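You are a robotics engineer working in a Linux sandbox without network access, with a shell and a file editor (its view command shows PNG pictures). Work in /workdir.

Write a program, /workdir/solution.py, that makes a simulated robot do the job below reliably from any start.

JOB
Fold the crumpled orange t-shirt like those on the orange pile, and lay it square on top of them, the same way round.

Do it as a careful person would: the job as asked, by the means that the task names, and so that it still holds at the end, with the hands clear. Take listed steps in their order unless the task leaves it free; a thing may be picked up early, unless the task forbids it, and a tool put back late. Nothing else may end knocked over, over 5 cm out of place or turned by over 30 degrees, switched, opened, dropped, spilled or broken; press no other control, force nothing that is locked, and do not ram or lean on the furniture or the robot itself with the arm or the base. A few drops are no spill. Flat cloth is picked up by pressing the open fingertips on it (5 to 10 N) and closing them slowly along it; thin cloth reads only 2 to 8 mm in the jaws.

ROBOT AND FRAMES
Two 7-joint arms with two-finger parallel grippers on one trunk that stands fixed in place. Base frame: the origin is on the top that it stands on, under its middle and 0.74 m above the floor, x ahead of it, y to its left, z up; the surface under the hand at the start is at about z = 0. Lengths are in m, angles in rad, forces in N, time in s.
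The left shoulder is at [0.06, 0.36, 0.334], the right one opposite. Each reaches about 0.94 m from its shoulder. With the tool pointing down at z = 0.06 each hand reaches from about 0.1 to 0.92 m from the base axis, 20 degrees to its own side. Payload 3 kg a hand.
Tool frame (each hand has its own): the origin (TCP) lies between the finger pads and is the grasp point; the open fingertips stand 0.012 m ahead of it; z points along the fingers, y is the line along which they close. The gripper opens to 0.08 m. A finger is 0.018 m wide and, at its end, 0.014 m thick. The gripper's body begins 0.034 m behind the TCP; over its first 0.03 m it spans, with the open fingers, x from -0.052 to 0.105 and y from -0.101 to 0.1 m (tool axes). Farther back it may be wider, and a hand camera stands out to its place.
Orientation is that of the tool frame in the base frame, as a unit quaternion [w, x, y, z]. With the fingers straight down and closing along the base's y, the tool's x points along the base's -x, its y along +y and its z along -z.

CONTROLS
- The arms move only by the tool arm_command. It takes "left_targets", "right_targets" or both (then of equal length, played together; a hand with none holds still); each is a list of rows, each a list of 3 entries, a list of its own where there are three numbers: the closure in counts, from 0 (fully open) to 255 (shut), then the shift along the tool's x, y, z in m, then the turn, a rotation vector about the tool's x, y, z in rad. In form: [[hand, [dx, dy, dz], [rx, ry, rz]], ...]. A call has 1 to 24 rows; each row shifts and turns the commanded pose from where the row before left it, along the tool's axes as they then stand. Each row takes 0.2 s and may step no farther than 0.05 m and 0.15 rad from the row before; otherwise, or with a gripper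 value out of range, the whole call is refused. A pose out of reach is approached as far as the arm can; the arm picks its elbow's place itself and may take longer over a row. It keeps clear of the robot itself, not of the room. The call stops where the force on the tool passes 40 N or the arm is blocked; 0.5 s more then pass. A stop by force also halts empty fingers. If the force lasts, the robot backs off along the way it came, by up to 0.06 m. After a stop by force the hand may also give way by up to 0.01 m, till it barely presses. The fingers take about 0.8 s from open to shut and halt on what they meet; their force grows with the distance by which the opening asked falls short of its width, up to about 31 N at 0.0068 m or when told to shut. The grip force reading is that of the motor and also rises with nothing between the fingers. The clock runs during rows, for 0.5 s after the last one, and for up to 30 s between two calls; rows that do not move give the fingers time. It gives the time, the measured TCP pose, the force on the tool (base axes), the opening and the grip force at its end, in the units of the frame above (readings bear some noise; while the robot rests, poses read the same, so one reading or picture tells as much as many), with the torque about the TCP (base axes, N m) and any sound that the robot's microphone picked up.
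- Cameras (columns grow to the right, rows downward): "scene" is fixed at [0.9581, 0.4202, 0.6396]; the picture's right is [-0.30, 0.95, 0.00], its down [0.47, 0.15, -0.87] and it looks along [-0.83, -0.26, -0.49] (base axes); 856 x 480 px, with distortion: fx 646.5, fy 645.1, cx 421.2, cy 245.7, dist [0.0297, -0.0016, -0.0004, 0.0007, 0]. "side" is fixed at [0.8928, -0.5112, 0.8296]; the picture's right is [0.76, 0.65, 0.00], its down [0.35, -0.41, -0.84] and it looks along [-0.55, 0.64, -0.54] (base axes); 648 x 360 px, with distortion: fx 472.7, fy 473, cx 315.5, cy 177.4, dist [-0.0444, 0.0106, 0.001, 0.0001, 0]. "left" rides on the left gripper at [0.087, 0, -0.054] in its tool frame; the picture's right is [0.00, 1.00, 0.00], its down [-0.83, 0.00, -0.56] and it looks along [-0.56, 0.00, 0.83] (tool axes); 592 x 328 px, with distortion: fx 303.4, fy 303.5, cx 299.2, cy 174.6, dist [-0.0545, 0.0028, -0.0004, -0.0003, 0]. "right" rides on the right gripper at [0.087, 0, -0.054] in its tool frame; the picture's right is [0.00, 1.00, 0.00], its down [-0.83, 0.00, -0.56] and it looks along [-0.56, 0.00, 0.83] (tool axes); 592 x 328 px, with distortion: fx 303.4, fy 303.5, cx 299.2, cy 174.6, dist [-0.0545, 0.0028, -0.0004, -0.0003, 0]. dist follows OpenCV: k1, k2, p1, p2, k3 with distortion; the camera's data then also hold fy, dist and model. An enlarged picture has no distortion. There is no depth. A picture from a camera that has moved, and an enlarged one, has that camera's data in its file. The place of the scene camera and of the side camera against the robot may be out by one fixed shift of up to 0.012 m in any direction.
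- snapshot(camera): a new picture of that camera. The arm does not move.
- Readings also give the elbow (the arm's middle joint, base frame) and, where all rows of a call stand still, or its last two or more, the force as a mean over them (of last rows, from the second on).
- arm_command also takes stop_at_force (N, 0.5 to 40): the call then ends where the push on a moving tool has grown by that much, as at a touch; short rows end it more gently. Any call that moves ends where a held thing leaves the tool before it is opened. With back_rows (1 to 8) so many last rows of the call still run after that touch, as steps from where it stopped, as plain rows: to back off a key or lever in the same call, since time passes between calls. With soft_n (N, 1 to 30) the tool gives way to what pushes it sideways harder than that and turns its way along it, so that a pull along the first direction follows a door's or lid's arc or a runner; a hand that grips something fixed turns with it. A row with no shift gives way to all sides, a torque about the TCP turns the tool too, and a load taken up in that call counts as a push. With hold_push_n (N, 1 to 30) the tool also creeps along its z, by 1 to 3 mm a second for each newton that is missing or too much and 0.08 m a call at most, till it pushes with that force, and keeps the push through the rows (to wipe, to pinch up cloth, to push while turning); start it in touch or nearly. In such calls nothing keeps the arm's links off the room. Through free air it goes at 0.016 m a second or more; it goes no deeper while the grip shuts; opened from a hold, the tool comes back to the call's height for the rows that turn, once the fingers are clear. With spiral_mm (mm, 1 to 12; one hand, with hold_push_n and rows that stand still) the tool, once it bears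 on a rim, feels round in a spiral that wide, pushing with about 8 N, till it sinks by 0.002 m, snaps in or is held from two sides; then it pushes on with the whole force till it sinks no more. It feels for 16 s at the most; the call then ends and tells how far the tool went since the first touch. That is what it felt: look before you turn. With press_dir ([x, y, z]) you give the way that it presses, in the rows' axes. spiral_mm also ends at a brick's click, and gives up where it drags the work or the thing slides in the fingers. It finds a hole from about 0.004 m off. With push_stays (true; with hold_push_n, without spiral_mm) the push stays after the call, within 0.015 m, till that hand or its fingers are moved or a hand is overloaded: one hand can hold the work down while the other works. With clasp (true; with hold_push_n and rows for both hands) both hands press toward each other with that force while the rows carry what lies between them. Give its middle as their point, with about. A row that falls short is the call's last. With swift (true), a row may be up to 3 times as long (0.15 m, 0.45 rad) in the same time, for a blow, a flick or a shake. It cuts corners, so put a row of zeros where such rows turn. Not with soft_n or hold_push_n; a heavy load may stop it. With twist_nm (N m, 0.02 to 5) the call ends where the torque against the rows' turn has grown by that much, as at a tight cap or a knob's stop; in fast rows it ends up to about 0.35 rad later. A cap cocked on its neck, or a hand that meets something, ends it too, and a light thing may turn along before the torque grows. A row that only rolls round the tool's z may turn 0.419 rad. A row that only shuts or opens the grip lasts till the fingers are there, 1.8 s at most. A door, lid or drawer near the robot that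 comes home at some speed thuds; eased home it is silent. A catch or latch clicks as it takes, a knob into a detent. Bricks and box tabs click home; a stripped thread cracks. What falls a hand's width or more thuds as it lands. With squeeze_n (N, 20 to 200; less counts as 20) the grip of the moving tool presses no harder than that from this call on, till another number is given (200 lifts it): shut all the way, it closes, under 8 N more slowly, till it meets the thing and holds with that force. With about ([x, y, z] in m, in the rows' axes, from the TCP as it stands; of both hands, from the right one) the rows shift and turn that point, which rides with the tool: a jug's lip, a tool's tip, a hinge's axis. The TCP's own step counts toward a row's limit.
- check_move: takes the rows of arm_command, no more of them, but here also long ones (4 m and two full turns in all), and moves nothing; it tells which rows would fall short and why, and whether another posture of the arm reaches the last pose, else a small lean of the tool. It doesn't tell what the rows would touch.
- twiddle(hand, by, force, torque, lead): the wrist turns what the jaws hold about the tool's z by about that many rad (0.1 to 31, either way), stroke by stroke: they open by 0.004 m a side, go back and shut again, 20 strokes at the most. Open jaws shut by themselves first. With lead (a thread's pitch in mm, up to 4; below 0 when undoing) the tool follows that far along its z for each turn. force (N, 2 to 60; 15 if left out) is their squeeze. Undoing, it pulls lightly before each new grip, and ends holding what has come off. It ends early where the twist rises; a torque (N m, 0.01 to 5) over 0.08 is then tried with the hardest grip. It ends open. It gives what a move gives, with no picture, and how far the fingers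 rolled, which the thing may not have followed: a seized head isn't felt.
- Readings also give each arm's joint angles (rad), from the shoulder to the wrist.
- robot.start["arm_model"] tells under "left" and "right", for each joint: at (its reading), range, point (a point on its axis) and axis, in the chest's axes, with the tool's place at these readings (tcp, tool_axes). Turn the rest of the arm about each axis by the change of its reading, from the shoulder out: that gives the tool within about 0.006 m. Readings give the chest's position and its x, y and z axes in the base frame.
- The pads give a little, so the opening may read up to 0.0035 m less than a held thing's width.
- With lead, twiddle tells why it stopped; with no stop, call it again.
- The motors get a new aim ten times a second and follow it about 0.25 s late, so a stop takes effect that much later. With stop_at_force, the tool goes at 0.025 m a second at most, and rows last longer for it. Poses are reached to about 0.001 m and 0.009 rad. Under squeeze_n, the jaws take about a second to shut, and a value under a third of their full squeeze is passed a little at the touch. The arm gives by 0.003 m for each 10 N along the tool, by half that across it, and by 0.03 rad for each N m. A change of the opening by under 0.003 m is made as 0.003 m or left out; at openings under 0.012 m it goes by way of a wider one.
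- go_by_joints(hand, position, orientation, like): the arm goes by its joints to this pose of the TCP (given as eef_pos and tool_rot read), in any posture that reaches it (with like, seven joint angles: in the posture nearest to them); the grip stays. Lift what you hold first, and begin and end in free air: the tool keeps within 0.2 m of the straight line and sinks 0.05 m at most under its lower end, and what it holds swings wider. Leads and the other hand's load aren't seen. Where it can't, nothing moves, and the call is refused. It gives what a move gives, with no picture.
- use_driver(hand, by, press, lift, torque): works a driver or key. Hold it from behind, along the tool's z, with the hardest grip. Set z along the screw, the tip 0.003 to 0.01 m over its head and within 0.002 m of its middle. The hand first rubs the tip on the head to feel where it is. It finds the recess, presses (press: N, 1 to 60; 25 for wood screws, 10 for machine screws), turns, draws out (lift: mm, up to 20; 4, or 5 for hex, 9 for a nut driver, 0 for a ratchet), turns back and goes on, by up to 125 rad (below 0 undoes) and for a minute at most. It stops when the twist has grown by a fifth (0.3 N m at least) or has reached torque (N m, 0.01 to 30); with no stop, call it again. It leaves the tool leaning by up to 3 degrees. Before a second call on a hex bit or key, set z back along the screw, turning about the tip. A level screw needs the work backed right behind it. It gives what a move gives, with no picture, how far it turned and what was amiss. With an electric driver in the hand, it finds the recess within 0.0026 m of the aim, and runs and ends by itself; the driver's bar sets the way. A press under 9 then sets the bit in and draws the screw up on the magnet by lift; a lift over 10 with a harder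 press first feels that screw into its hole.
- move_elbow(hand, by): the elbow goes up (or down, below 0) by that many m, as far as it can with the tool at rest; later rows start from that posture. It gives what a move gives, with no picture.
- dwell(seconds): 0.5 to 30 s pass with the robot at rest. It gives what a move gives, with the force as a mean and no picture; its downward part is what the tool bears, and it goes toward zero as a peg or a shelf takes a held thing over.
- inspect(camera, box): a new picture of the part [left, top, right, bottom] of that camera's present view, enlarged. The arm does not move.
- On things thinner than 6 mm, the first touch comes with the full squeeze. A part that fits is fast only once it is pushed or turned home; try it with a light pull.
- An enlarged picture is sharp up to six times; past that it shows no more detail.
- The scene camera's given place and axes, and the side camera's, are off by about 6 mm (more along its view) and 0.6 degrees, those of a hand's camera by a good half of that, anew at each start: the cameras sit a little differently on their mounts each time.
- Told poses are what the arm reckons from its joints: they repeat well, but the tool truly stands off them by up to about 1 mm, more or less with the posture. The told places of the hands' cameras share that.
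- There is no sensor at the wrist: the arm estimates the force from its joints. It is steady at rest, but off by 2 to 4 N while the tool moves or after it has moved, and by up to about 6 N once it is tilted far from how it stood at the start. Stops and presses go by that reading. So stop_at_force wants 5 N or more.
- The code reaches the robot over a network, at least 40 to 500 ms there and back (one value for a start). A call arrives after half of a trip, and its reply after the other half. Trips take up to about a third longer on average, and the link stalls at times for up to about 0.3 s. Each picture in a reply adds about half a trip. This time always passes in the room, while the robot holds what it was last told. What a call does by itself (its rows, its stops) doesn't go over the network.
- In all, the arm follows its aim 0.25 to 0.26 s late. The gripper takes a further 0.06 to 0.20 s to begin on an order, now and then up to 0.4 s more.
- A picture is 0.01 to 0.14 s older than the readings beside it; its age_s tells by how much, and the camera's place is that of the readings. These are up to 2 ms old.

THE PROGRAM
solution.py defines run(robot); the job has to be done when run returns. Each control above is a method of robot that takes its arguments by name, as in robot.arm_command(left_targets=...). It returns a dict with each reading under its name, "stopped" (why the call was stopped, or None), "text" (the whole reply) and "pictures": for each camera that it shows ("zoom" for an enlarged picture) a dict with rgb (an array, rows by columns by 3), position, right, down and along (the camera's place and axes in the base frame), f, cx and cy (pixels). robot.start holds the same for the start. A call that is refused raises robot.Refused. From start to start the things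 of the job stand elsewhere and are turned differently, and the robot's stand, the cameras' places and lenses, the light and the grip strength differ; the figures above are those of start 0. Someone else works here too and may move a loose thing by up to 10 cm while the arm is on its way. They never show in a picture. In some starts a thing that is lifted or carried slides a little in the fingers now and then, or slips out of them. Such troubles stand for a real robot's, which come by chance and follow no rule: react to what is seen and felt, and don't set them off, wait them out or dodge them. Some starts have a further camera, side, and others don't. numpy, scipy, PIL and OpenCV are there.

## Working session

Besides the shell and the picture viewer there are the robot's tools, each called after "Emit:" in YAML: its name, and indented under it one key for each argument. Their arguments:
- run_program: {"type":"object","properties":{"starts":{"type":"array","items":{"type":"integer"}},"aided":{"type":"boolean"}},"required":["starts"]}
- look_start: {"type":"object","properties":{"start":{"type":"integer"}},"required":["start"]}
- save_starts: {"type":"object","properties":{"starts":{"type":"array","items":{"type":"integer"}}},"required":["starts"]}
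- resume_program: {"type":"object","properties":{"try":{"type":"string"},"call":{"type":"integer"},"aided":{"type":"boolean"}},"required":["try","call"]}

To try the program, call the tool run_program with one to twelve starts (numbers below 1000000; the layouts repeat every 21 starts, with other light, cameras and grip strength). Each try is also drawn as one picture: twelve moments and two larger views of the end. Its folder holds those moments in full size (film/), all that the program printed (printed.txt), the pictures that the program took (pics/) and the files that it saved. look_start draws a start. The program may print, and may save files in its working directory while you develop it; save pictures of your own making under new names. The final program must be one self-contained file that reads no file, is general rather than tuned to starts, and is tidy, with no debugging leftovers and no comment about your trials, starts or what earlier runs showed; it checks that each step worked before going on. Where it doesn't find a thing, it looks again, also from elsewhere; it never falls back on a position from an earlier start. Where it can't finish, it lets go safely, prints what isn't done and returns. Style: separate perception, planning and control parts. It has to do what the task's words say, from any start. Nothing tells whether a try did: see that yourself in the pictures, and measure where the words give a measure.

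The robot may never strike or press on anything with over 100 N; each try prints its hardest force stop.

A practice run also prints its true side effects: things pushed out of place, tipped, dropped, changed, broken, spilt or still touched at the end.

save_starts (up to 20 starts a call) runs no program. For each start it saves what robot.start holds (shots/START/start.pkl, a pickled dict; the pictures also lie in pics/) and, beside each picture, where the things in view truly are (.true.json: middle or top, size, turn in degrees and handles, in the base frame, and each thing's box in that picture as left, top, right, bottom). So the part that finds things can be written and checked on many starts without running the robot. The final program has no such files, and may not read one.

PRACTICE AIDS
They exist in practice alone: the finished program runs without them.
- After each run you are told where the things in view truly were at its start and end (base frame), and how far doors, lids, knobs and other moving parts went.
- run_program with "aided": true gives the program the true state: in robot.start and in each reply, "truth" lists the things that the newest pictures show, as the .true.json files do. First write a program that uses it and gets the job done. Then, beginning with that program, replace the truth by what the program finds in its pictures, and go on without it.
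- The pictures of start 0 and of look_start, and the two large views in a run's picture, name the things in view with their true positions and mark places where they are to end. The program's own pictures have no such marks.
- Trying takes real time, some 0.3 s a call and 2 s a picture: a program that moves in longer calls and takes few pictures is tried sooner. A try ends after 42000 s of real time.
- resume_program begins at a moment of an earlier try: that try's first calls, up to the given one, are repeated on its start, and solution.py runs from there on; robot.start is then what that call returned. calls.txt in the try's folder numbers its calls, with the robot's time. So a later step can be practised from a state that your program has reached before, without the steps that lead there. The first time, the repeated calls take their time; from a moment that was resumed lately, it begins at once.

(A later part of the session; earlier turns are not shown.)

```bash
cd /workdir && for d in runs/027_* runs/026_* runs/025_*; do echo "$d  robot_s=$(tail -1 $d/calls.txt | cut -c1-40)  first=$(ls -ltr --time-style=+%H:%M $d/pics | sed -n 2p | awk '{print $6}') last=$(ls -lt --time-style=+%H:%M $d/pics | sed -n 2p | awk '{print $6}') dir=$(date -r $d/calls.txt +%H:%M)"; done; nproc
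```

```text
runs/027_start1021  robot_s=63 185.1 s snapshot  first=00:00 last=00:00 dir=00:00
runs/027_start2447  robot_s=66 198.7 s snapshot  first=00:00 last=00:00 dir=00:00
runs/027_start315047  robot_s=64 177.1 s snapshot  first=00:00 last=00:00 dir=00:00
runs/027_start4099  robot_s=67 203.3 s snapshot  first=00:00 last=00:00 dir=00:00
runs/027_start52006  robot_s=135 475.5 s snapshot  first=00:00 last=00:00 dir=00:00
runs/027_start60102  robot_s=67 196.7 s snapshot  first=00:00 last=00:00 dir=00:00
runs/027_start734  robot_s=183 604.3 s snapshot  first=00:00 last=00:00 dir=00:00
runs/027_start778  robot_s=66 209.2 s snapshot  first=00:00 last=00:00 dir=00:00
runs/027_start8003  robot_s=65 200.3 s snapshot  first=00:00 last=00:00 dir=00:00
runs/027_start961  robot_s=127 397.4 s snapshot  first=00:00 last=00:00 dir=00:00
runs/026_start53  robot_s=29 126.5 s go_by_joints  first=00:00 last=00:00 dir=00:00
runs/025_start10  robot_s=27 81.9 s go_by_joints  first=00:00 last=00:00 dir=00:00
runs/025_start5  robot_s=27 80.5 s go_by_joints  first=00:00 last=00:00 dir=00:00
runs/025_start53  robot_s=80 219.4 s arm_command  first=00:00 last=00:00 dir=00:00
2
```

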